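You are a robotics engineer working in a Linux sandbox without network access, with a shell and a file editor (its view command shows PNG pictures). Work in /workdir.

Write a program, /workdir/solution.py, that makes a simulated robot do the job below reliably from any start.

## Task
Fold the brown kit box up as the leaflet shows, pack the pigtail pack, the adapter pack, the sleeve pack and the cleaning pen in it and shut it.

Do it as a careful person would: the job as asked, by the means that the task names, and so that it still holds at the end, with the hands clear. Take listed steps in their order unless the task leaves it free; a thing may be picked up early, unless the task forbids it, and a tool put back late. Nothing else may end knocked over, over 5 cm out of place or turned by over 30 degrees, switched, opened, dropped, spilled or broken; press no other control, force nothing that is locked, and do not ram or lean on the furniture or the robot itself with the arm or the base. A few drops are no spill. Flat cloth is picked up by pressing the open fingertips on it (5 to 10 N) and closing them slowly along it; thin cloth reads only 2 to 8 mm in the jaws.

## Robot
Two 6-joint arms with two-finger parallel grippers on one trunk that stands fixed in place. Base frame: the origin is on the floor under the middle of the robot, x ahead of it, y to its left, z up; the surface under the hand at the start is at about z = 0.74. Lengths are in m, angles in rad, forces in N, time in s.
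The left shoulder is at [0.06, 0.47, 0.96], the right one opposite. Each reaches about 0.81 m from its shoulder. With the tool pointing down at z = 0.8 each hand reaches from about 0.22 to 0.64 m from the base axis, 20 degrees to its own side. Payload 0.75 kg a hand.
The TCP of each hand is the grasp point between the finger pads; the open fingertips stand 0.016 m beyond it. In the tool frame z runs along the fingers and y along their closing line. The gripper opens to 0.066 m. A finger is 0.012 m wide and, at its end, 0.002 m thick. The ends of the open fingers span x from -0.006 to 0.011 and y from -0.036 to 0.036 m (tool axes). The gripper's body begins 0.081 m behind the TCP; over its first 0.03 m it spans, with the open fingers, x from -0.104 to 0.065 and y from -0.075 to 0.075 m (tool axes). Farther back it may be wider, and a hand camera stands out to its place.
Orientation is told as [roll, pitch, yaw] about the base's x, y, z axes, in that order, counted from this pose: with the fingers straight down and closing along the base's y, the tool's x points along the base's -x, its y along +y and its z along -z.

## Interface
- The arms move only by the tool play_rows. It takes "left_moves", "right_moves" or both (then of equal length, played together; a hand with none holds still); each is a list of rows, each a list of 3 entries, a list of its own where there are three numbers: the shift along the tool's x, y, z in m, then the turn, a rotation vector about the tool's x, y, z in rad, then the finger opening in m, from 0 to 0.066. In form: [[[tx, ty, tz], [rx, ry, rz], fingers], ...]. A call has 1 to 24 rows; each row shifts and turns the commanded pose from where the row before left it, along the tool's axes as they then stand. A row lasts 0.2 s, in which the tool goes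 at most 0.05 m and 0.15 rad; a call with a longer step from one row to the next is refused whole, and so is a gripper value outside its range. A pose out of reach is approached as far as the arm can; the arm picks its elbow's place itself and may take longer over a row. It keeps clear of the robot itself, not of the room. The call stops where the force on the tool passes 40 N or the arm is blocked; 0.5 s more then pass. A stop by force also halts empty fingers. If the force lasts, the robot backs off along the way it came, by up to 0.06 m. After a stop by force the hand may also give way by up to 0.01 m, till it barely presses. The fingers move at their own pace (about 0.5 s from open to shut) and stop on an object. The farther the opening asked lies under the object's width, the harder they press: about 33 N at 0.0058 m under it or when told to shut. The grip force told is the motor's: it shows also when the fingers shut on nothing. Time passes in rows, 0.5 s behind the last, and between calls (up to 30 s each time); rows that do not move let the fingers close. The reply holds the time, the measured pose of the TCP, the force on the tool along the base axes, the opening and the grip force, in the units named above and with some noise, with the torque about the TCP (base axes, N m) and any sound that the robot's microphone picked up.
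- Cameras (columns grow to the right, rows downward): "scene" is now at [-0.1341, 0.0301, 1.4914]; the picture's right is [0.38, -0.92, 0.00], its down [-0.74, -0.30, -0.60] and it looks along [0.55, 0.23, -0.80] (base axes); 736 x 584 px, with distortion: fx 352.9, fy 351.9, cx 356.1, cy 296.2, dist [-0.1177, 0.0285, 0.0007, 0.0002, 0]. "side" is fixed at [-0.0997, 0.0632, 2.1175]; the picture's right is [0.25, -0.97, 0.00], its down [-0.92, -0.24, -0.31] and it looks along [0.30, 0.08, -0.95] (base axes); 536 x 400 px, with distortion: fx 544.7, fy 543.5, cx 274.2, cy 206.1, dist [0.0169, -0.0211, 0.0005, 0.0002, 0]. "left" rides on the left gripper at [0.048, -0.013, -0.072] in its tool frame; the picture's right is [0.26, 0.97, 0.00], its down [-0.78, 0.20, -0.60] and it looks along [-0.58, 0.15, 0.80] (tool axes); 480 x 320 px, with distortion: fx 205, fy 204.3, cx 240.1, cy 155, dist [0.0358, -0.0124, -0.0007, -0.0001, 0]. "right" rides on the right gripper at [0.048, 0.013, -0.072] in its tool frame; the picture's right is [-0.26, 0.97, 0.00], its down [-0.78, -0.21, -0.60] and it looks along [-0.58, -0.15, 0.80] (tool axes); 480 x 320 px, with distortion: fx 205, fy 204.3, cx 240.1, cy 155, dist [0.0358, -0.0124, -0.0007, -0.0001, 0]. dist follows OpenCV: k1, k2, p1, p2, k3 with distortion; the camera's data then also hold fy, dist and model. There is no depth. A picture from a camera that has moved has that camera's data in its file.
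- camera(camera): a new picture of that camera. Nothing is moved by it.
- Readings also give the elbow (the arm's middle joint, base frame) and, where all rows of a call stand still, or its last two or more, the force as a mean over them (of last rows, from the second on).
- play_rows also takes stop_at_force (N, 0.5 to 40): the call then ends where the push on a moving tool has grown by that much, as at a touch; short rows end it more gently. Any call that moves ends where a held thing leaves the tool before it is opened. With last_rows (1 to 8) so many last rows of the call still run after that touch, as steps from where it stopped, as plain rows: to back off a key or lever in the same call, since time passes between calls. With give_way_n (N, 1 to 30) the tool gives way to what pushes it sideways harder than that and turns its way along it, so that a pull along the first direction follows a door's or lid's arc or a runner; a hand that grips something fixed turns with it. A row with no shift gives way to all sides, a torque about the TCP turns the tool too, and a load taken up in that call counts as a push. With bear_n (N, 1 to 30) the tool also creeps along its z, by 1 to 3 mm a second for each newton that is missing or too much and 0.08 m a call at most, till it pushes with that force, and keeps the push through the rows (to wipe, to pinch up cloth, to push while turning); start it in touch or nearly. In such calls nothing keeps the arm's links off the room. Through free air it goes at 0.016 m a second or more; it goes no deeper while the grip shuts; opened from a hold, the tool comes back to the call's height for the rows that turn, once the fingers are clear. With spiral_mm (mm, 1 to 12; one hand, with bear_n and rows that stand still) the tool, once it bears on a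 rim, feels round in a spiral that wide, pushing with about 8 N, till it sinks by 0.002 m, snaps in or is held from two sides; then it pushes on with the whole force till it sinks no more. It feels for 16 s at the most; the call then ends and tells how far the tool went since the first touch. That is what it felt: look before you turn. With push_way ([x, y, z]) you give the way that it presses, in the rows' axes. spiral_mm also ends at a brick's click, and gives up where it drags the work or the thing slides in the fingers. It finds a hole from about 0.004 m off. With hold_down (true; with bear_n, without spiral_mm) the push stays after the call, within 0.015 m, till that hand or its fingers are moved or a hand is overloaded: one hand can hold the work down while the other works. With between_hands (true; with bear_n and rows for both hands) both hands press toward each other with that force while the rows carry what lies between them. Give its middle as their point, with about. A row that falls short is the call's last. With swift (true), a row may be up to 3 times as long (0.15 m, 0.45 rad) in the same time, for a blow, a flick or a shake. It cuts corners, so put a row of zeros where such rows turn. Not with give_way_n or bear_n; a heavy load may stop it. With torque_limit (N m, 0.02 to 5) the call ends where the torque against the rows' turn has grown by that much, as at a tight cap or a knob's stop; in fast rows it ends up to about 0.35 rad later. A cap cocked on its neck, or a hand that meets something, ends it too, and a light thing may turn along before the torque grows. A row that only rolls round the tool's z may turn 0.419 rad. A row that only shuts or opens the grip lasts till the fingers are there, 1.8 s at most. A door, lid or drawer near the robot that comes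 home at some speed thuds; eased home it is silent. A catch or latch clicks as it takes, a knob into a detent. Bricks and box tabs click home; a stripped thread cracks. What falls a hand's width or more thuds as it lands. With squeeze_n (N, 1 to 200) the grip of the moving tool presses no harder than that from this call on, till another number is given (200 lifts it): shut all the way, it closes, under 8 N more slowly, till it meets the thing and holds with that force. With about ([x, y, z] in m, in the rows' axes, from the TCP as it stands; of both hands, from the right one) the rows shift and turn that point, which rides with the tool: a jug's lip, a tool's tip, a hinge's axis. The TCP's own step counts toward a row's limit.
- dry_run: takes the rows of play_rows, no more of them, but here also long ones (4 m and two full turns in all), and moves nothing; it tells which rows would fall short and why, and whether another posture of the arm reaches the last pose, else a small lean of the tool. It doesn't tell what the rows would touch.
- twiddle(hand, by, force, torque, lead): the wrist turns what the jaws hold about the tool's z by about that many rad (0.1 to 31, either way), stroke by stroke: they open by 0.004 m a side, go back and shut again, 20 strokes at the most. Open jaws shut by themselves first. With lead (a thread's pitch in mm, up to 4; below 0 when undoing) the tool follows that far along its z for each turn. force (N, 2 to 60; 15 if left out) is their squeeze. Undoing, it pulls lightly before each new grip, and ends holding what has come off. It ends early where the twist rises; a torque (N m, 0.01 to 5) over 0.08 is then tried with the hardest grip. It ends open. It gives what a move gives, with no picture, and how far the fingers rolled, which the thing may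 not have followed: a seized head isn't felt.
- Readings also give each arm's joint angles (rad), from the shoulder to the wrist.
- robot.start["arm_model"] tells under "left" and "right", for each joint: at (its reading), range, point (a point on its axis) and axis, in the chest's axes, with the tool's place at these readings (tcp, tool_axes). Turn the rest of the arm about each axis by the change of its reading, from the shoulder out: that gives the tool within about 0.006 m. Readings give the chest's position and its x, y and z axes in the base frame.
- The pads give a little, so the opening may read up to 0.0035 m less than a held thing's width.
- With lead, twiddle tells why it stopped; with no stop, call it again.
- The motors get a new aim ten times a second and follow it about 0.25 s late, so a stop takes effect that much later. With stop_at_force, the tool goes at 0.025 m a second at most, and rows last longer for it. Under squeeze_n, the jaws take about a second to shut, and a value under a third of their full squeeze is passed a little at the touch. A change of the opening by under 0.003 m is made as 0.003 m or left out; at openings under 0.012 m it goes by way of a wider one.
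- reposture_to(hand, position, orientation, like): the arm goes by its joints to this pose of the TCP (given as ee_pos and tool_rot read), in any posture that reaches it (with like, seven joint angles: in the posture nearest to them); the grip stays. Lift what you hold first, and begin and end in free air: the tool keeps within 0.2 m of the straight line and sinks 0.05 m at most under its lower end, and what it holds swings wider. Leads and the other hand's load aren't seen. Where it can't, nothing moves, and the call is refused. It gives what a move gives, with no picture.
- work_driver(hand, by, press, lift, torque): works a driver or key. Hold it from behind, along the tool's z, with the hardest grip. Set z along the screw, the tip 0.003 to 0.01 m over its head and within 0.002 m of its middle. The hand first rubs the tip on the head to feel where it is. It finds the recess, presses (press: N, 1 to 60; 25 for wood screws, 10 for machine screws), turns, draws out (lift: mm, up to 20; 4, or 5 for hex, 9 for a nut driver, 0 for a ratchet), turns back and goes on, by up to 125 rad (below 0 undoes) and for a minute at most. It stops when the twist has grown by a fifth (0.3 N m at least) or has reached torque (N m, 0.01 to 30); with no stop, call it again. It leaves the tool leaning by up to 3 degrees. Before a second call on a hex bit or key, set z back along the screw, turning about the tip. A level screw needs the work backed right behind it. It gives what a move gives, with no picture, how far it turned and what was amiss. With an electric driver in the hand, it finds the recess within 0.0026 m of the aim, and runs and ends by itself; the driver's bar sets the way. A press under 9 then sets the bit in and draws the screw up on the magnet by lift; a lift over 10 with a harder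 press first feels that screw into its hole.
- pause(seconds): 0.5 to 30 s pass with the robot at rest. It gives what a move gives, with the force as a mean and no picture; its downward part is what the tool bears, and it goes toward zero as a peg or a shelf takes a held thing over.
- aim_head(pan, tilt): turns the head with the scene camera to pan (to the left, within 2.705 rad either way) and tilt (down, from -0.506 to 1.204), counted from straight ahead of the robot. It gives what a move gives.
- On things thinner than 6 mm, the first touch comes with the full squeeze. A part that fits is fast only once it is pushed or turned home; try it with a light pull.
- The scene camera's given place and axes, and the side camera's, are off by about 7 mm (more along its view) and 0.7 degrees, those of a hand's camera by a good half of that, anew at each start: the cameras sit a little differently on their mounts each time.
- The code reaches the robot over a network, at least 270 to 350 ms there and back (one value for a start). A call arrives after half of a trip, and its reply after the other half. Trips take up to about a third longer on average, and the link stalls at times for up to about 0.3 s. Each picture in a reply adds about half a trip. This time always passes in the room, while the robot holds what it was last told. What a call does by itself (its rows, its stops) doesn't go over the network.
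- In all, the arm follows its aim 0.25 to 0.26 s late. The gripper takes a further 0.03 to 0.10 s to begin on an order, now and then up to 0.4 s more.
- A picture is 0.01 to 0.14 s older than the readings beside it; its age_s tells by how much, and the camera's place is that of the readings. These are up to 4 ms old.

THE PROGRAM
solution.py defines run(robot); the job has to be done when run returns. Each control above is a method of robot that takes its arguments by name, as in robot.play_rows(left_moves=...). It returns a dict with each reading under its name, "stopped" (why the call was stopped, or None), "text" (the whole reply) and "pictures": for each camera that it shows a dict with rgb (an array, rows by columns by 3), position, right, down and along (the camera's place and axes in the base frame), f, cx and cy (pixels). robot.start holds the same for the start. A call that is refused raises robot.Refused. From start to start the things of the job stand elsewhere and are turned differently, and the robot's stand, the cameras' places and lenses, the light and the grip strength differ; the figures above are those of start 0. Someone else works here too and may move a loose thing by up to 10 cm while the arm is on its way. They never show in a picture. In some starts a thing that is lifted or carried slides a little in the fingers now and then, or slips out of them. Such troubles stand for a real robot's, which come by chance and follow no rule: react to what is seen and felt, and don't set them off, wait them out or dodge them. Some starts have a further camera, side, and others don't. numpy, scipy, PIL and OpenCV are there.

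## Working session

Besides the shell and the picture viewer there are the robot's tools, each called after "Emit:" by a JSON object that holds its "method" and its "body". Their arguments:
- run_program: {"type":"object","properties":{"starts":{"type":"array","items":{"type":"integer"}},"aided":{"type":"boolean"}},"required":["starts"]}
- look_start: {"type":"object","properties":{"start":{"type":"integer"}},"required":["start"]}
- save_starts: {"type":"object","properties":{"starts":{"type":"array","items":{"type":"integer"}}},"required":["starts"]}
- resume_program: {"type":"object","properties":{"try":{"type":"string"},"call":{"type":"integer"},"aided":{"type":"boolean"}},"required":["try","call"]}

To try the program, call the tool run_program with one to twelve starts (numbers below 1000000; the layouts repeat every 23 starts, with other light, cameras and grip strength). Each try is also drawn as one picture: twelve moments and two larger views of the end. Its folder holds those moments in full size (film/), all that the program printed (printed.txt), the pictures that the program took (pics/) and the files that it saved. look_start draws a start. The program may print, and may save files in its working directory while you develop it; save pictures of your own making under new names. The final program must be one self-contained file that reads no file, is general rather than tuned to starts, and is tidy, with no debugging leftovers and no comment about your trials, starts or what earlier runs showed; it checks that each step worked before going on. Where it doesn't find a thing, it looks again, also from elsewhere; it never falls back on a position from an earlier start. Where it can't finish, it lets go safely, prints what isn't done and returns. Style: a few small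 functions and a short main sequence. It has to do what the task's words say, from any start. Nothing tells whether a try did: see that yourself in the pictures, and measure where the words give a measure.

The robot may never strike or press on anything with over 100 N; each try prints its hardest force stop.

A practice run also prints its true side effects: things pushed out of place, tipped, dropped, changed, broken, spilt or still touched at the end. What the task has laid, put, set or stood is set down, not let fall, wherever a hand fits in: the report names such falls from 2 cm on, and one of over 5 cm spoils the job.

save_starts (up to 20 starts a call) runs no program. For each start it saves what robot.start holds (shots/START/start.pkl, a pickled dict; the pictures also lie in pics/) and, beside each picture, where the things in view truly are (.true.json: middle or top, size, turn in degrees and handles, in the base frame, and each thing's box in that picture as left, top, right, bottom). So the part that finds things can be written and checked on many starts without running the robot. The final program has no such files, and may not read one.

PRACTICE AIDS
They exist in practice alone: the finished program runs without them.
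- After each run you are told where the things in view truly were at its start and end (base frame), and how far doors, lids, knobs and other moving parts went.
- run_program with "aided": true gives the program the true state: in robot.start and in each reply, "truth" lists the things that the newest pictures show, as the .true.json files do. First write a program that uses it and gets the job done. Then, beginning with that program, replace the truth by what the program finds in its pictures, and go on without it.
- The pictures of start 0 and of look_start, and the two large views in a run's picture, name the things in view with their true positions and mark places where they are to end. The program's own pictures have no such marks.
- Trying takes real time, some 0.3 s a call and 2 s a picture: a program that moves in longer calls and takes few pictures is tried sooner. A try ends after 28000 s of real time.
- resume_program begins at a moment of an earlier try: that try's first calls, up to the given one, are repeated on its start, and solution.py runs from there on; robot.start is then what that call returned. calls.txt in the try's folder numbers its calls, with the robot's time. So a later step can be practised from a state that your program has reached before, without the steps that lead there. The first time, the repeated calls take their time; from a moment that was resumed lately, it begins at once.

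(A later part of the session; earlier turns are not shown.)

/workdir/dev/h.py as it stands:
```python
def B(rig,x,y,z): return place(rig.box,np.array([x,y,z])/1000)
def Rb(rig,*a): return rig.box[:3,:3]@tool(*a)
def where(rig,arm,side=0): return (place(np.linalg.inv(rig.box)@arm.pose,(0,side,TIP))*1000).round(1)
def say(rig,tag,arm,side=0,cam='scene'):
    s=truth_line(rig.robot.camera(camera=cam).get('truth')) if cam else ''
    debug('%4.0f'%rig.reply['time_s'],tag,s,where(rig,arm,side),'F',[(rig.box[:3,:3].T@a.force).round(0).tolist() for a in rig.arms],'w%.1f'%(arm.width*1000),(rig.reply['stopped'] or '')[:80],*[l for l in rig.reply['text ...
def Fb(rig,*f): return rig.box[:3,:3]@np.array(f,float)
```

```bash
cd /workdir && ls && ls dev src runs && cat mk.py && cat src/05_debug.py src/10_geom.py src/20_arm.py
```

```text
dev
mk.py
pics
runs
shots
solution.py
src
start0
dev:
a.png
b.png
core.py
e1.py
e10.py
e11.py
e2.py
e3.py
e4.py
e5.py
e6.py
e7.py
e8.py
e9.py
fits7.pkl
geo.py
h.py
k.py
lay.py
left7.pkl
lib0.py
m.py
ov.py
ov0.png
ov1.png
rig7.pkl
right7.pkl
t.py
u.py
v.py
x.py
y.py

runs:
003_start13
004_start7
005_start7
006_start7
007_start7
008_start7
009_start7
010_start7
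011_start1
011_start10
011_start7
012_start7
013_start7
014_start7
015_start7
016_start7
017_start7
018_start7
019_start7
020_start7

src:
05_debug.py
10_geom.py
20_arm.py
30_view.py
40_blank.py
50_survey.py
#!/usr/bin/env python3
"""mk.py experiment.py [rig.pkl]: build solution.py from src/ and an experiment"""
import sys,glob,base64,zlib,pickle
s=''.join(open(f).read() for f in sorted(glob.glob('/workdir/src/[0-8]*.py')))
if len(sys.argv)>2:
    d=pickle.load(open(sys.argv[2],'rb')); d['rest']['heard']=''; d['rest']['reply']['pictures']={}
    s+='\nBLOB=%r\n'%base64.b64encode(zlib.compress(pickle.dumps(d))).decode()
open('/workdir/dev/core.py','w').write(s)
s+=(open('/workdir/dev/h.py').read() if 'dev/' in sys.argv[1] else '')+open(sys.argv[1]).read()
open('/workdir/solution.py','w').write(s); compile(s,'s','exec')
import pickle, os, time
import numpy as np
np.set_printoptions(suppress=True, linewidth=220, precision=4)
def debug(*a): print(*a, flush=True)
def plain(o):
    if isinstance(o, (list, tuple)): return [plain(i) for i in o]
    if isinstance(o, dict): return {k: plain(v) for k, v in o.items()}
    if type(o).__name__ == 'View': return dict(view=1, rgb=o.rgb, pose=o.pose, arm=o.arm.name if o.arm else None, q=o.q, f=o.focus[0], fy=o.focus[1], cx=o.centre[0], cy=o.centre[1], dist=o.dist)
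    if type(o).__name__ == 'Arm': return dict(o.__dict__)
    return o
def keep(name, o): pickle.dump(plain(o), open(name + '.pkl', 'wb'))
SHORT = {'left side':'Ls','right side':'Rs','left front ear':'LFe','right front ear':'RFe','left back ear':'LBe','right back ear':'RBe','front wall':'FW','wall top':'WT','inner wall':'IW','back wall':'BW','lid':'Lid','left lid wing':'Lw','right lid wing':'Rw','lid flap':'Fl'}
def truth_line(truth):
    out = []
    for t in truth or []:
        n = t['name'].replace('brown kit box', '').strip()
        if n == '': out.insert(0, 'box %s yaw %s tilt %s |' % (t['centre'], t['yaw'], t['tilt']))
        elif n in SHORT and abs(t['now']) > 0.6: out.append('%s=%.0f' % (SHORT[n], t['now']))
    return ' '.join(out)
def tell(rig, tag='', arm=None, cam='scene'):
    s = ''
    if cam:
        r = rig.robot.camera(camera=cam); s = truth_line(r.get('truth'))
    if arm:
        inv = np.linalg.inv(rig.box)
        s += '  tip %s goal %s F %s w %.1f' % ((place(inv @ arm.pose, (0, 0, TIP)) * 1000).round(1), (place(inv @ arm.goal, (0, 0, TIP)) * 1000).round(1), (inv[:3, :3] @ arm.force).round(0), arm.width * 1000)
    snd = [l for l in rig.reply['text'].split('\n') if 'sound' in l or 'heard' in l or 'reach' in l]
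    debug('%5.0f' % rig.reply['time_s'], tag, s, (rig.reply['stopped'] or '')[:90], *snd)
def save_rig(rig, name='rig'):
    pickle.dump(dict(arms=[dict(a.__dict__) for a in rig.arms], rest={k: v for k, v in rig.__dict__.items() if k not in ('robot', 'arms', 'left', 'right')}), open(name + '.pkl', 'wb'))
    debug('saved', name, 'at time', rig.reply['time_s'])
def load_rig(robot, blob):
    import base64, zlib
    d = pickle.loads(zlib.decompress(base64.b64decode(blob)))
    rig = Rig.__new__(Rig); rig.robot = robot; rig.__dict__.update(d['rest'])
    rig.arms = [Arm.__new__(Arm) for _ in range(2)]
    for a, s in zip(rig.arms, d['arms']): a.__dict__.update(s)
    rig.left, rig.right = rig.arms
    for a in rig.arms:
        for k,n in (('bend',6),('push',3),('pushing',3)): a.__dict__.setdefault(k,np.zeros(n))
    return rig
def log(rig, rows, options):
    with open('moves.pkl', 'ab') as f:
        pickle.dump(dict(t=rig.reply['time_s'], stopped=rig.reply['stopped'], text=rig.reply['text'], options=options, n={k: len(v) for k, v in rows.items()}, arms={a.name: dict(q=a.q, aim=a.aim, slack=a.slack, push=a.push, command=a.command, force=a.force, pose=a.pose) for a in rig.arms}), f)
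def extra(rig):
    debug('   ', [l for l in rig.reply['text'].split('\n') if not any(l.startswith(p) for p in ('time_s', 'left_', 'right_', 'chest', 'head', 'left joints', 'right joints'))])
import cv2
import numpy as np
from scipy.ndimage import map_coordinates
from scipy.optimize import least_squares
from scipy.spatial.transform import Rotation

TABLE = 0.74
CARD = 0.003
OPEN = 0.066
TIP = 0.017  # from the TCP to the fingertips
X, Y, Z = np.eye(3)


class Failed(Exception):
    """A step that did not work."""


# ---------------------------------------------------------------- geometry

def turn(vector):
    return cv2.Rodrigues(np.asarray(vector, float))[0]


def turn_of(rotation):
    return Rotation.from_matrix(rotation).as_rotvec()


def frame(rotation=np.eye(3), position=(0, 0, 0)):
    pose = np.eye(4)
    pose[:3, :3], pose[:3, 3] = rotation, position
    return pose


def nudge(six):
    """The pose of a rotation vector and a shift."""
    return frame(turn(six[:3]), six[3:])


def between(a, b):
    """Rotation vector and shift from pose a to pose b, in the axes of a."""
    step = np.linalg.solve(a, b)
    return np.r_[turn_of(step[:3, :3]), step[:3, 3]]


def hinge(axis, point, angle):
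    rotation = turn(np.asarray(axis) * angle)
    return frame(rotation, point - rotation @ point)


def on_table(x, y, yaw):
    return frame(turn(Z * yaw), (x, y, TABLE))


def place(pose, points):
    return np.asarray(points) @ pose[:3, :3].T + pose[:3, 3]


def unit(v):
    return v / (np.linalg.norm(v, axis=-1, keepdims=True) + 1e-12)


def heading(degrees):
    return np.array([np.cos(np.radians(degrees)), np.sin(np.radians(degrees)), 0])


def tool(spin=0, lean=0, toward=0):
    """Fingers down, spun about the vertical, then leant so that they point toward a bearing (degrees)."""
    leaning = turn(np.cross(heading(toward), Z) * np.radians(lean))
    return leaning @ turn(Z * np.radians(spin)) @ np.diag([-1.0, 1, -1])


def tip_at(point, rotation, side=0.0):
    """The tool pose that puts the fingertips (or a point aside of them along tool y) at a point."""
    return frame(rotation, np.asarray(point) - rotation @ (0, side, TIP))


# ---------------------------------------------------------------- arms

JOINTS = [0, 1, 3, 4, 5, 6]
SLACK = np.array([2.9, 11.3, 7.3, 2.5, 3.5, 2]) * 1e-3  # how far each joint trails its command
STIFFNESS = np.array([43, 265, 227, 78, 37, 10.4])  # N m per rad


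class Arm:
    """One arm's kinematics, with the errors of its readings and what it was last told."""

    def __init__(self, name, reading):
        model = reading["arm_model"][name]
        chest = np.array(reading["chest position"])
        self.name = name
        self.axes = unit(np.array(model["axis"])[JOINTS])
        self.points = np.array(model["point"])[JOINTS] + chest
        self.rest = np.array(model["at"])[JOINTS]
        self.limits = np.array(model["range"])[JOINTS]
        self.home = frame(turn(turn_of(np.transpose(model["tool_axes"]))), model["tcp"] + chest)
        self.offset = np.zeros(6)
        self.grip = OPEN
        self.read(reading)
        self.mount = np.linalg.solve(self.read_pose, camera_pose(reading["pictures"][name]))
        self.restart()

    def chain(self, q):
        """The tool's pose, the joints' axes and a point on each."""
        pose, axes, points = np.eye(4), [], []
        for axis, point, angle in zip(self.axes, self.points, q - self.rest):
            axes.append(pose[:3, :3] @ axis)
            points.append(place(pose, point))
            pose = pose @ hinge(axis, point, angle)
        return pose @ self.home, np.array(axes), np.array(points)

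    def solve(self, pose, q):
        """The joint angles near q for a tool pose, or None."""
        for _ in range(40):
            now, axes, points = self.chain(q)
            miss = np.r_[turn_of(pose[:3, :3] @ now[:3, :3].T), pose[:3, 3] - now[:3, 3]]
            if np.abs(miss).max() < 2e-5:
                return q
            jac = np.c_[axes, np.cross(axes, now[:3, 3] - points)].T
            step = np.linalg.solve(jac.T @ jac + 1e-6 * np.eye(6), jac.T @ miss)
            q = q + step * min(1, 0.4 / np.abs(step).max())
        return None

    def read(self, reading):
        rotation = Rotation.from_euler("xyz", reading[self.name + "_tool_rot"]).as_matrix()
        self.read_pose = frame(rotation @ tool(), reading[self.name + "_ee_pos"])
        self.q = np.array(reading[self.name + "_joint angles"])[JOINTS]
        finer = self.solve(self.read_pose, self.q)
        if finer is not None and np.abs(finer - self.q).max() < 0.02:
            self.q = finer
        self.force = np.array(reading[self.name + "_force"])
        self.width = reading[self.name + "_grip_width"]

    def restart(self):
        """The commanded pose is the measured one: at the start and after a stop."""
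        self.command, self.aim = self.chain(self.q)[0], self.q
        self.slack, self.bend = np.zeros(6), np.zeros(6)
        self.push = np.zeros(3)

    @property
    def pose(self):
        """Where the tool truly is."""
        return self.chain(self.q + self.offset)[0]

    @property
    def goal(self):
        """Where the tool is meant to be."""
        return self.chain(self.aim + self.offset)[0]

    def plan(self, marks, step):
        """Joint readings and pushes, row by row, on straight lines through marks: true tool poses, or (pose, push)."""
        start, pushed, q, path = self.goal, self.push, self.aim + self.offset, []
        for mark in marks:
            end, push = mark if isinstance(mark, tuple) else (mark, np.zeros(3))
            turning, shift = turn_of(start[:3, :3].T @ end[:3, :3]), end[:3, 3] - start[:3, 3]
            count = 1 + int(max(np.linalg.norm(shift) / step, np.linalg.norm(turning) / min(0.12, 8 * step),
                                np.linalg.norm(push - pushed) / 3.1))
            for part in np.arange(1, count + 1) / count:
                q = self.solve(frame(start[:3, :3] @ turn(turning * part), start[:3, 3] + shift * part), q)
                if q is None or np.any(np.abs(q - self.offset - self.limits.mean(1)) > np.ptp(self.limits, axis=1) / 2 - 0.04):
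                    raise Failed(f"the {self.name} hand does not reach {end[:3, 3].round(3)}")
                path.append((q - self.offset, pushed + (push - pushed) * part))
            start, pushed = end, push
        return path or [(self.aim, self.push)]

    def row(self, q, push):
        """The row that takes the joints to q, led by their slack, by the shoulder's sag and by what a push bends them."""
        pose, axes, points = self.chain(q)
        levers = np.cross(axes, place(pose, Z * TIP) - points)
        bend = levers @ push / STIFFNESS
        self.slack = np.clip(self.slack + (q + bend - self.aim - self.bend) / 0.003, -1, 1)
        self.bend, self.push = bend, push
        lead = self.slack * SLACK
        reach = np.linalg.norm(place(pose, Z * -0.1)[:2] - points[1, :2])
        lead[1] += (reach - 0.37) * (0.03 * self.slack[1] - 0.047) - 0.003
        command = self.chain(q + bend + lead)[0]
        step = between(self.command, command)
        step *= min(1, 0.049 / (np.linalg.norm(step[3:]) + 1e-9), 0.149 / (np.linalg.norm(step[:3]) + 1e-9))
        self.command, self.aim = self.command @ nudge(step), q
        return [step[3:].tolist(), step[:3].tolist(), float(self.grip)]


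class Rig:
    """The robot: its two arms, its cameras and what is known of the box."""

    def __init__(self, robot):
        self.robot = robot
        self.left, self.right = self.arms = [Arm(name, robot.start) for name in ("left", "right")]
        self.head_error = np.eye(4)
        self.box = None
        self.heard = ""

    def note(self, reply):
        self.reply = reply
        self.heard += reply["text"]
        for arm in self.arms:
            arm.read(reply)
        return reply

    def move(self, paths, step=0.035, wait=0, **options):
        """Take each arm through its poses. Tells whether the way was gone without a stop."""
        plans = {arm: arm.plan(marks, step) for arm, marks in paths.items()}
        count = max(map(len, plans.values())) + wait
        for first in range(0, count, 24):
            rows = {arm.name + "_moves": [arm.row(*plan[min(k, len(plan) - 1)]) for k in range(first, min(first + 24, count))]
                    for arm, plan in plans.items()}
            reply = self.note(self.robot.play_rows(**rows, **options))
            log(self, rows, options)
            if reply["stopped"] or "out of reach" in reply["text"]:
                for arm in plans:
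                    arm.restart()
                return False
        return True

    def go(self, arm, *poses, grip=None, step=0.035, wait=0):
        """Move one arm through free air."""
        arm.grip = arm.grip if grip is None else grip
        if not self.move({arm: poses}, step, wait):
            raise Failed(f"the {arm.name} hand was stopped on its way: {self.reply['stopped']}")

    def look(self, arm=None):
        """A picture from a hand, or from the head."""
        name = arm.name if arm else "scene"
        picture = self.robot.camera(camera=name)["pictures"][name]
        if arm:
            return View(picture, arm.pose @ arm.mount, arm)
        return View(picture, camera_pose(picture) @ self.head_error)
```

```bash
cd /workdir && cat src/00* src/30_view.py src/40_blank.py src/50_survey.py dev/h.py dev/e11.py dev/u.py
```

```text
# ---------------------------------------------------------------- pictures

def camera_pose(picture):
    axes = np.transpose([picture["right"], picture["down"], picture["along"]])
    return frame(turn(turn_of(axes)), picture["position"])


def sample(image, pixels, outside=0.0):
    return map_coordinates(image, [pixels[..., 1], pixels[..., 0]], order=1, cval=outside)


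class View:
    """A picture, its camera's pose, how brown each pixel is and where the black robot hides the view."""

    def __init__(self, picture, pose, arm=None):
        self.rgb, self.pose, self.arm = picture["rgb"], pose, arm
        self.q = arm.q if arm else None
        self.focus = np.array([picture["f"], picture["fy"]])
        self.centre = np.array([picture["cx"], picture["cy"]])
        self.dist = np.array(picture["dist"], float)
        self.colour = cv2.GaussianBlur(self.rgb.astype(np.float32), (0, 0), 0.7)
        red, _, blue = self.colour.transpose(2, 0, 1)
        self.brown = (red - blue) / (red + blue + 12)
        self.red = np.ascontiguousarray(red)
        light = self.colour.max(2)
        dark = ((light < 0.4 * np.percentile(light, 85)) & (self.brown < 0.2) | (light < 22)).astype(np.uint8)
        dark = cv2.morphologyEx(dark, cv2.MORPH_OPEN, np.ones((5, 5), np.uint8))
        self.hidden = cv2.dilate(dark, np.ones((5, 5), np.uint8)).astype(np.float32)

    def project(self, points, pose=None):
        pose = self.pose if pose is None else pose
        local = (points - pose[:3, 3]) @ pose[:3, :3]
        flat = local[..., :2] / np.maximum(local[..., 2:], 1e-3)
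        r2 = np.minimum((flat ** 2).sum(-1, keepdims=True), 3)
        tangential = 2 * flat * (flat @ self.dist[[3, 2]])[..., None] + r2 * self.dist[[3, 2]]
        return (flat * (1 + self.dist[0] * r2 + self.dist[1] * r2 ** 2) + tangential) * self.focus + self.centre


def peak(response, offsets, least):
    """For each row of responses: whether it has a clear peak, and at which offset."""
    k = np.clip(response.argmax(1), 1, len(offsets) - 2)
    before, top, after = (response[np.arange(len(k)), k + i] for i in (-1, 0, 1))
    finer = np.clip((before - after) / np.minimum(2 * (before - 2 * top + after), -1e-6), -1, 1)
    clear = (top > least) & (np.minimum(before, after) > 0) & (top >= np.maximum(before, after))
    return clear, offsets[k] + finer * (offsets[1] - offsets[0])


# ---------------------------------------------------------------- the flat blank

# Half of the blank's outline in mm: x across the box, y from the front wall to the lid, from the floor's middle.
OUTLINE = np.array([(0, -201.5), (34, -201.5), (34, -204.3), (68, -204.3), (68, -201.5), (87, -201.5), (89, -147),
                    (133, -147), (143, -127), (143, -88), (144.7, -88), (144.7, 88), (143, 88), (143, 127),
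                    (133, 147), (93, 147), (88.5, 150), (98, 154), (108, 162), (118, 175), (130.5, 200),
                    (130.5, 295), (88, 308), (84, 316), (72, 362.5), (0, 362.5)]) / 1000
OUTLINE = np.vstack([OUTLINE, OUTLINE[-2:0:-1] * (-1, 1)])
FINGER_CORNERS = np.array([(0.006, -0.0335, TIP), (0.006, 0.0335, TIP)])


def along_outline(corners, gap=0.004):
    """Points on a polygon's sides, and the sides' outward normals."""
    points, normals = [], []
    for a, b in zip(corners, np.roll(corners, -1, 0)):
        way = unit(b - a)
        for s in np.arange(0.003, np.linalg.norm(b - a) - 0.0025, gap):
            points.append((*(a + s * way), 0))
            normals.append((way[1], -way[0], 0))
    return np.array(points), np.array(normals)


RIM, RIM_OUT = along_outline(OUTLINE)
CUTS = np.array([(s * 0.093, t * y, CARD, 1, 0, 0) for s in (1, -1) for t in (1, -1) for y in np.arange(0.094, 0.142, 0.004)]
                + [(s * x, -0.0846, CARD, 0, 1, 0) for s in (1, -1) for x in np.arange(0.036, 0.066, 0.0025)])


def cross_lines(view, pose, points, normals):
    """Where edge points show, the unit normals of the edges there, and the pixels in a mm across them."""
    pixels = view.project(points, pose)
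    way = unit(view.project(points + np.cross(Z, normals) / 1000, pose) - pixels)
    across = way[:, ::-1] * (1, -1)
    scale = ((view.project(points + normals / 1000, pose) - pixels) * across).sum(1)
    return pixels, across * np.sign(scale)[:, None], np.abs(scale)


def match_rim(view, pose, reach):
    """Points of the blank's rim, where they truly show, and their normals; pose is the camera's over the blank."""
    points = RIM + Z * 0.0025
    pixels, across, _ = cross_lines(view, pose, points, RIM_OUT)
    offsets = np.arange(-reach, reach + 0.1, 0.5)
    line, side = pixels[:, None] + offsets[:, None] * across[:, None], 1.5 * across[:, None]
    step = sample(view.brown, line - side) - sample(view.brown, line + side)
    step[sample(view.hidden, line - side, 1) + sample(view.hidden, line + side, 1) > 0] = 0
    clear, offset = peak(step, offsets, 0.06)
    return np.c_[points, pixels + offset[:, None] * across, across][clear]


def match_cuts(view, pose, reach):
    """The same for the slits and slots, which show as dark lines."""
    pixels, across, scale = cross_lines(view, pose, CUTS[:, :3], CUTS[:, 3:])
    offsets = np.arange(-reach, reach + 0.1, 0.5)
    line = pixels[:, None] + offsets[:, None] * across[:, None]
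    near, far = ((width[:, None] * across)[:, None] for width in (1.2 * scale, 2 * scale + 2))
    middle = sum(sample(view.red, line + k * near) for k in (-1, 0, 1)) / 3
    dip = 1 - middle / (np.minimum(sample(view.red, line - far), sample(view.red, line + far)) + 1)
    dip[sample(view.hidden, line - far, 1) + sample(view.hidden, line + far, 1) > 0] = 0
    clear, offset = peak(dip, offsets, 0.1)
    return np.c_[CUTS[:, :3], pixels + offset[:, None] * across, across][clear]


def misses(view, pose, matches):
    return ((view.project(matches[:, :3], pose) - matches[:, 3:5]) * matches[:, 5:]).sum(1)


def rim_score(view, pose):
    inner, outer = (view.project(RIM[::3] + k * RIM_OUT[::3], pose) for k in (-0.007, 0.007))
    seen = sample(view.hidden, inner, 1) + sample(view.hidden, outer, 1) == 0
    return (np.clip(sample(view.brown, inner) - sample(view.brown, outer), -0.15, 0.15) * seen).sum()


def fit_camera(view, pose, reaches):
    """The camera's pose over the flat blank, how well each part of it is known, and the number of points that fit."""
    first = pose
    for reach in reaches:
        matches = np.vstack([match_rim(view, pose, reach), match_cuts(view, pose, reach)])
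        done = between(first, pose)
        fit = least_squares(lambda x: np.r_[misses(view, pose @ nudge(x), matches), 20 * (x + done)], np.zeros(6),
                            loss="soft_l1" if reach > 5 else "cauchy", f_scale=max(reach / 6, 0.5))
        pose = pose @ nudge(fit.x)
    return pose, fit.jac.T @ fit.jac, int((np.abs(fit.fun[:-6]) < 1).sum())


def table_grid(cell):
    """Points on the table, x down the rows and y along the columns."""
    x, y = np.meshgrid(np.arange(-0.1, 0.8, cell), np.arange(-0.6, 0.8, cell), indexing="ij")
    return np.stack([x, y, np.full_like(x, TABLE)], -1)


def find_blank(view):
    """Search the table for the blank's outline."""
    cell, size = 0.004, 100
    grid = table_grid(cell)
    pixels = view.project(grid)
    seen = sample(view.hidden, pixels, 1) == 0
    brown = sample(view.brown, pixels)
    brown = np.where(seen, np.clip((brown - np.median(brown[seen])) / 0.12, 0, 1) - 0.5, 0).astype(np.float32)
    best = (-np.inf, None)
    for yaw in np.radians(np.arange(-70, 71, 2)):
        shape = np.zeros((2 * size + 1,) * 2, np.float32)
        corners = OUTLINE @ turn(Z * yaw)[:2, :2].T / cell + size
        cv2.fillPoly(shape, [corners[:, ::-1].round().astype(np.int32)], 1)
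        score = cv2.filter2D(brown, -1, 2 * shape - cv2.dilate(shape, np.ones((9, 9))), borderType=cv2.BORDER_CONSTANT)
        at = np.unravel_index(score.argmax(), score.shape)
        best = max(best, (score[at], on_table(*grid[at][:2], yaw)), key=lambda found: found[0])
    return best[1] if best[0] > 800 else None


def finger_corners(views):
    """The pixels of the open fingertips' corners: the fingers are what is dark in all of a hand's pictures."""
    light = np.max([view.rgb.mean(2) for view in views], 0).astype(np.float32)
    light = cv2.resize(light, None, fx=4, fy=4, interpolation=cv2.INTER_CUBIC)
    found = []
    for corner in FINGER_CORNERS:
        origin = (4 * views[0].project(corner, views[0].arm.mount)).astype(int) - 130
        window = light[origin[1]:origin[1] + 260, origin[0]:origin[0] + 260]
        low, high = np.percentile(window, [2, 60])
        dark = cv2.morphologyEx((window < 0.6 * low + 0.4 * high).astype(np.uint8), cv2.MORPH_OPEN, np.ones((3, 3)))
        pixels = (np.argwhere(dark)[:, ::-1] + origin + 0.5) / 4 - 0.5
        found.append(pixels[np.argmax(pixels @ (-0.6 * np.sign(corner[1]), -0.8))])
    return np.array(found)


def calibrate(rig, head, views):
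    """Fit the joints' offsets, the cameras' mounts and the blank's place to pictures of the blank."""
    tips = {arm: finger_corners([v for v in views if v.arm is arm]) for arm in rig.arms}
    first = {arm: next(v for v in views if v.arm is arm) for arm in rig.arms}
    spread = np.r_[[1] * 3, [0.012] * 3, 0.005, 0.005, 0.01, np.tile(np.r_[[0.05] * 6, [0.006] * 3, 0.002, 0.002, 0.005], 2)]

    def unpack(x):
        parts = {arm: (p[:6], arm.mount @ nudge(p[6:])) for arm, p in zip(rig.arms, x[9:].reshape(2, 12))}
        return rig.box @ frame(turn(Z * x[2]), (x[0], x[1], 0)), nudge(x[3:9]), parts

    def cameras(x):
        box, head_error, parts = unpack(x)
        poses = [head.pose @ head_error] + [v.arm.chain(v.q + parts[v.arm][0])[0] @ parts[v.arm][1] for v in views]
        return [np.linalg.solve(box, pose) for pose in poses]

    def residuals(x):
        parts = unpack(x)[2]
        return np.concatenate([weight @ between(pose, camera) for (pose, weight), camera in zip(fits, cameras(x))]
                              + [2 * (first[a].project(FINGER_CORNERS, parts[a][1]) - tips[a]).ravel() for a in rig.arms]
                              + [x / spread])

    x = np.zeros(len(spread))
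    turns = [nudge(np.radians([a, b, c, 0, 0, 0])) for a in np.arange(-9, 9.1, 1.5) for b in np.arange(-9, 9.1, 1.5) for c in range(-8, 9, 4)]
    for attempt in range(3):
        fits, counts = [], []
        for view, pose in zip([head] + views, cameras(x)):
            if attempt == 0 and view.arm:
                pose = max((pose @ t for t in turns), key=lambda p: rim_score(view, p))
            pose, information, count = fit_camera(view, pose, (12, 8, 5, 3, 2) if attempt < 2 else (5, 3, 2))
            play = np.repeat([0.005, 0.0015] if view.arm else [0.0005, 0.0005], 3)
            fits.append((pose, np.linalg.inv(np.linalg.cholesky(np.linalg.inv(information) + np.diag(play ** 2)))))
            counts.append(count)
        fit = least_squares(residuals, x, x_scale=np.minimum(spread, 0.02), loss="cauchy" if attempt else "soft_l1", f_scale=2.5, max_nfev=25)
        x = fit.x
        debug("calibration", counts, "rms", np.sqrt(np.mean(fit.fun ** 2)).round(2), np.abs(fit.fun).max().round(1))
    rig.box, rig.head_error, parts = unpack(x)
    for arm, (offset, mount) in parts.items():
        arm.offset, arm.mount = offset, mount
    debug(x[3:9].round(4), x[9:].reshape(2, 12).round(4))
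    return min(np.median([n for n, v in zip(counts[1:], views) if v.arm is arm]) for arm in rig.arms) > 80


# ---------------------------------------------------------------- survey

def parked(arm):
    side = 1 if arm.name == "left" else -1
    return frame(tool(-30 * side), (0.26, 0.36 * side, 1.08))


def park(rig):
    for arm in rig.arms:
        arm.grip = OPEN
    rig.move({arm: [parked(arm)] for arm in rig.arms})


def survey_poses(arm, box):
    """Tool poses from which a hand sees much of the blank."""
    x = np.clip(box[0, 3], 0.33, 0.38)
    if arm.name == "left":
        y = np.clip(box[1, 3], 0.1, 0.22)
        spots = [(-0.06, 0.1, 0.93, 0, 10, 180), (-0.07, -0.04, 0.87, 0, 0, 0), (0, 0.04, 0.85, -80, 0, 0),
                 (0.01, -0.02, 0.85, -100, 15, 180), (0, -0.03, 0.88, 20, 25, -90), (0.02, -0.06, 0.86, 75, 20, -60)]
    else:
        y = np.clip(box[1, 3], 0.0, 0.14)
        spots = [(-0.06, -0.12, 0.93, 20, 10, 120), (-0.07, -0.09, 0.87, 0, 15, 70), (0, -0.2, 0.86, 80, 5, 90),
                 (0, -0.14, 0.83, 100, 25, 70), (0.01, -0.1, 0.87, 40, 25, 110), (0.01, -0.08, 0.86, -60, 30, 65)]
    return [frame(tool(*spot[3:]), (x + spot[0], y + spot[1], spot[2])) for spot in spots]


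def survey(rig):
    """Find the blank and calibrate both arms on it."""
    park(rig)
    rig.note(rig.robot.aim_head(pan=0.1, tilt=0.95))
    head = rig.look()
    rig.box = find_blank(head)
    if rig.box is None:
        raise Failed("the blank was not found")
    debug("blank", rig.box[:3, 3], np.degrees(turn_of(rig.box[:3, :3])[2]))
    views = []
    for arm in rig.arms:
        for pose in survey_poses(arm, rig.box):
            rig.go(arm, pose, wait=1)
            views.append(rig.look(arm))
        rig.go(arm, frame(tool(), parked(arm)[:3, 3] * (1, 0.7, 0.95)), parked(arm))
    keep("survey", (head, views, rig.box, rig.arms))
    if not calibrate(rig, head, views):
        raise Failed("the arms could not be calibrated")
    debug("blank", rig.box[:3, 3], np.degrees(turn_of(rig.box[:3, :3])[2]))
def B(rig,x,y,z): return place(rig.box,np.array([x,y,z])/1000)
def Rb(rig,*a): return rig.box[:3,:3]@tool(*a)
def where(rig,arm,side=0): return (place(np.linalg.inv(rig.box)@arm.pose,(0,side,TIP))*1000).round(1)
def say(rig,tag,arm,side=0,cam='scene'):
    s=truth_line(rig.robot.camera(camera=cam).get('truth')) if cam else ''
    debug('%4.0f'%rig.reply['time_s'],tag,s,where(rig,arm,side),'F',[(rig.box[:3,:3].T@a.force).round(0).tolist() for a in rig.arms],'w%.1f'%(arm.width*1000),(rig.reply['stopped'] or '')[:80],*[l for l in rig.reply['text'].split('\n') if 'sound' in l or 'heard' in l or 'reach' in l])
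def Fb(rig,*f): return rig.box[:3,:3]@np.array(f,float)
def run(robot):
    rig=load_rig(robot,BLOB); L,R=rig.arms
    RR=Rb(rig,0,35,90)
    rig.go(R,tip_at(B(rig,0,-50,100),RR),tip_at(B(rig,0,-50,12),RR),grip=0)
    rig.move({R:[tip_at(B(rig,0,-50,3),RR),(tip_at(B(rig,0,-50,3),RR),Fb(rig,-2,0,-22))]},step=.004); say(rig,'hold',R,0,None)
    for lean in (8,0):
      for force in (4,8):
        for step in (.001,.003,.006):
            RL=Rb(rig,-90,lean,0); side=-0.033
            def T(x,z): return tip_at(B(rig,x,0,z),RL,side)
            def A(a,r=52): a=np.radians(a); return T(-91.5-r*np.cos(a),r*np.sin(a))
            rig.go(L,T(-153,20),T(-153,8),grip=OPEN)
            rig.move({L:[(T(-153,0),Fb(rig,0,0,-2)),(T(-144,0),Fb(rig,1,0,-2)),(T(-143.5,0),Fb(rig,force,0,-1))]},step=.003); e=where(rig,L,side)
            rig.move({L:[(A(a),Fb(rig,force,0,0)) for a in (5,10)]},step=step); say(rig,'lean %d force %d step %.3f %s'%(lean,force,step,e),L,side,'left')
import json,pickle,numpy as np,cv2,glob,sys
np.set_printoptions(suppress=True,linewidth=200,precision=4)
def proj(p,P):
    q=(P-p['position'])@np.array([p['right'],p['down'],p['along']]).T
    x,y=q[...,0]/q[...,2],q[...,1]/q[...,2]; k1,k2,p1,p2,k3=p['dist']; r=x*x+y*y; f=1+k1*r+k2*r*r
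    return np.stack([(x*f+2*p1*x*y+p2*(r+2*x*x))*p['f']+p['cx'],(y*f+p1*(r+2*y*y)+2*p2*x*y)*p['fy']+p['cy']],-1)
def ray(p,uv):
    K=np.array([[p['f'],0,p['cx']],[0,p['fy'],p['cy']],[0,0,1]])
    x,y=cv2.undistortPoints(np.array([[uv]],float),K,np.array(p['dist']))[0,0]
    d=x*np.array(p['right'])+y*np.array(p['down'])+p['along']; return d/np.linalg.norm(d)
def tri(obs):
    A=np.zeros((3,3));b=np.zeros(3)
    for p,uv in obs:
        d=ray(p,uv);M=np.eye(3)-np.outer(d,d);A+=M;b+=M@p['position']
    return np.linalg.solve(A,b)
def start(s): return pickle.load(open(f'/workdir/shots/{s}/start.pkl','rb'))
def truth(s):
    T={}
    for f in glob.glob(f'/workdir/shots/{s}/pics/*.true.json'):
        for t in json.load(open(f))['things']: T[t['name']]=t
    return T
def grid(ims,n):
    ims=list(ims)
    h=max(i.shape[0] for i in ims);w=max(i.shape[1] for i in ims)
    ims=[cv2.copyMakeBorder(i,0,h-i.shape[0],0,w-i.shape[1],0) for i in ims]
    while len(ims)%n: ims.append(ims[0]*0)
    return np.vstack([np.hstack(ims[i:i+n]) for i in range(0,len(ims),n)])
COL=[(0,0,220),(0,150,0),(220,0,0),(180,180,0),(180,0,180),(0,170,220),(0,0,0)]
def plot(Y,Y2=None,w=800,h=260,title=''):
    Y=np.array(Y,float).reshape(len(Y),-1); al=Y if Y2 is None else np.r_[Y,Y2]
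    lo,hi=al.min(),al.max(); im=np.full((h,w,3),255,np.uint8)
    fy=lambda v:(h-10-(v-lo)/(hi-lo+1e-9)*(h-20))
    st=10**np.floor(np.log10((hi-lo)/2+1e-9)); st*=1 if (hi-lo)/st<8 else 2
    for v in np.arange(np.ceil(lo/st)*st,hi,st): cv2.line(im,(0,int(fy(v))),(w,int(fy(v))),(220,220,220)); cv2.putText(im,'%g'%round(v,3),(0,int(fy(v))),0,.4,(0,0,0))
    X=30+np.arange(len(Y))*(w-40)/len(Y)
    for Z,t in((Y,2),(Y2,1)):
        if Z is None: continue
        for i in range(Z.shape[1]): cv2.polylines(im,[np.c_[X,fy(Z[:,i])].astype(np.int32)],False,COL[i],t,cv2.LINE_AA)
    cv2.putText(im,title,(40,14),0,.5,(0,0,0)); return im
def moves(run):
    f=open(f'/workdir/runs/{run}/moves.pkl','rb'); out=[]
    while True:
        try: out.append(pickle.load(f))
        except EOFError: return outcat: 'src/00*': No such file or directory
```

```bash
cd /workdir && ls pics runs/020_start7 runs/007_start7 runs/007_start7/pics | head -80; cat dev/e9.py; cat dev/e10.py; ls dev/*.png
```

```text
pics:

runs/007_start7:
calls.txt
film
film.png
pics
printed.txt
rig.pkl
solution.py
survey.pkl

runs/007_start7/pics:
000_left.json
000_left.png
000_right.json
000_right.png
000_scene.json
000_scene.png
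000_side.json
000_side.png
003_scene.json
003_scene.png
005_left.json
005_left.png
008_left.json
008_left.png
010_left.json
010_left.png
013_left.json
013_left.png
016_left.json
016_left.png
018_left.json
018_left.png
022_right.json
022_right.png
025_right.json
025_right.png
027_right.json
027_right.png
030_right.json
030_right.png
032_right.json
032_right.png
035_right.json
035_right.png
037_scene.json
037_scene.png

runs/020_start7:
calls.txt
film
film.png
moves.pkl
pics
printed.txt
solution.py
def run(robot):
    rig=load_rig(robot,BLOB); L,R=rig.arms
    RL=Rb(rig,-90,8,0); side=-0.033
    def T(x,z): return tip_at(B(rig,x,20,z),RL,side)
    def A(a,out=0):
        a=np.radians(a); r=53 if a<1.2 else 45
        return T(-87-r*np.cos(a)-1.5*np.sin(a)-1-out,1.5+r*np.sin(a)-(10 if a<1.2 else 0))
    rig.go(L,T(-75,65),T(-145,65),A(43,8),step=.02)
    last=43
    for top in (110,130,150,170):
        L.push=Fb(rig,4,0,0)
        rig.move({L:[A(a) for a in np.linspace(last,90,5)]},step=.006,ramp=4)
        L.push=Fb(rig,5*np.sin(np.radians(top)),0,5*np.cos(np.radians(top)))
        rig.move({L:[A(a) for a in np.linspace(90,top,5)]},step=.006,ramp=8); say(rig,top,L,side,'left')
        L.push=Fb(rig,0,0,0); last=.56*(top-10)-10
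        rig.move({L:[A(a) for a in np.linspace(top,last,6)]+[A(last,8)]},step=.01); say(rig,'released',L,side,'left')
    save_rig(rig)
import re
def rows_to(start,poses):
    out=[]
    for p in poses:
        s=between(start,p); out.append([s[3:].tolist(),s[:3].tolist(),0.066]); start=p
    return out
def probe(robot,arm,poses):
    t=robot.dry_run(**{arm.name+'_moves':rows_to(arm.command,poses)})['text']
    m=re.search(r'row (\d+): ([^;]*); short by ([\d.]+) m',t)
    return (int(m.group(1)),m.group(2)[-22:],float(m.group(3))) if m else t
def run(robot):
    rig=load_rig(robot,BLOB); L,R=rig.arms
    for spin,lean,toward in ((-90,0,0),(-90,8,0),(-90,20,0),(-90,-10,0),(90,0,0),(0,0,0),(0,20,0),(-45,0,0),(-90,25,-90),(-90,-25,-90),(0,25,-90)):
        out=[]
        for z in (.742,.76,.78,.80):
            RL=tool(spin,lean,toward)
            r=probe(robot,L,[tip_at((.3,.15,.9),RL),tip_at((.35,.15,z),RL),tip_at((.1,.15,z),RL)])
            out.append(round(.1+r[2],3) if r[0]==3 and 'body' in r[1] else r)
        debug(spin,lean,toward,out)
    rig.go(R,tip_at((.35,.0,.85),tool(0,30,90)),tip_at((.35,.05,.77),tool(0,30,90)))
    for spin,lean,toward in ((-90,0,0),(90,0,0),(0,0,0),(0,25,-90),(-90,25,-90)):
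        RL=tool(spin,lean,toward)
        debug(spin,lean,probe(robot,L,[tip_at((.3,.3,.9),RL),tip_at((.35,.3,.77),RL),tip_at((.35,.0,.77),RL)]))
dev/a.png
dev/b.png
dev/ov0.png
dev/ov1.png
```

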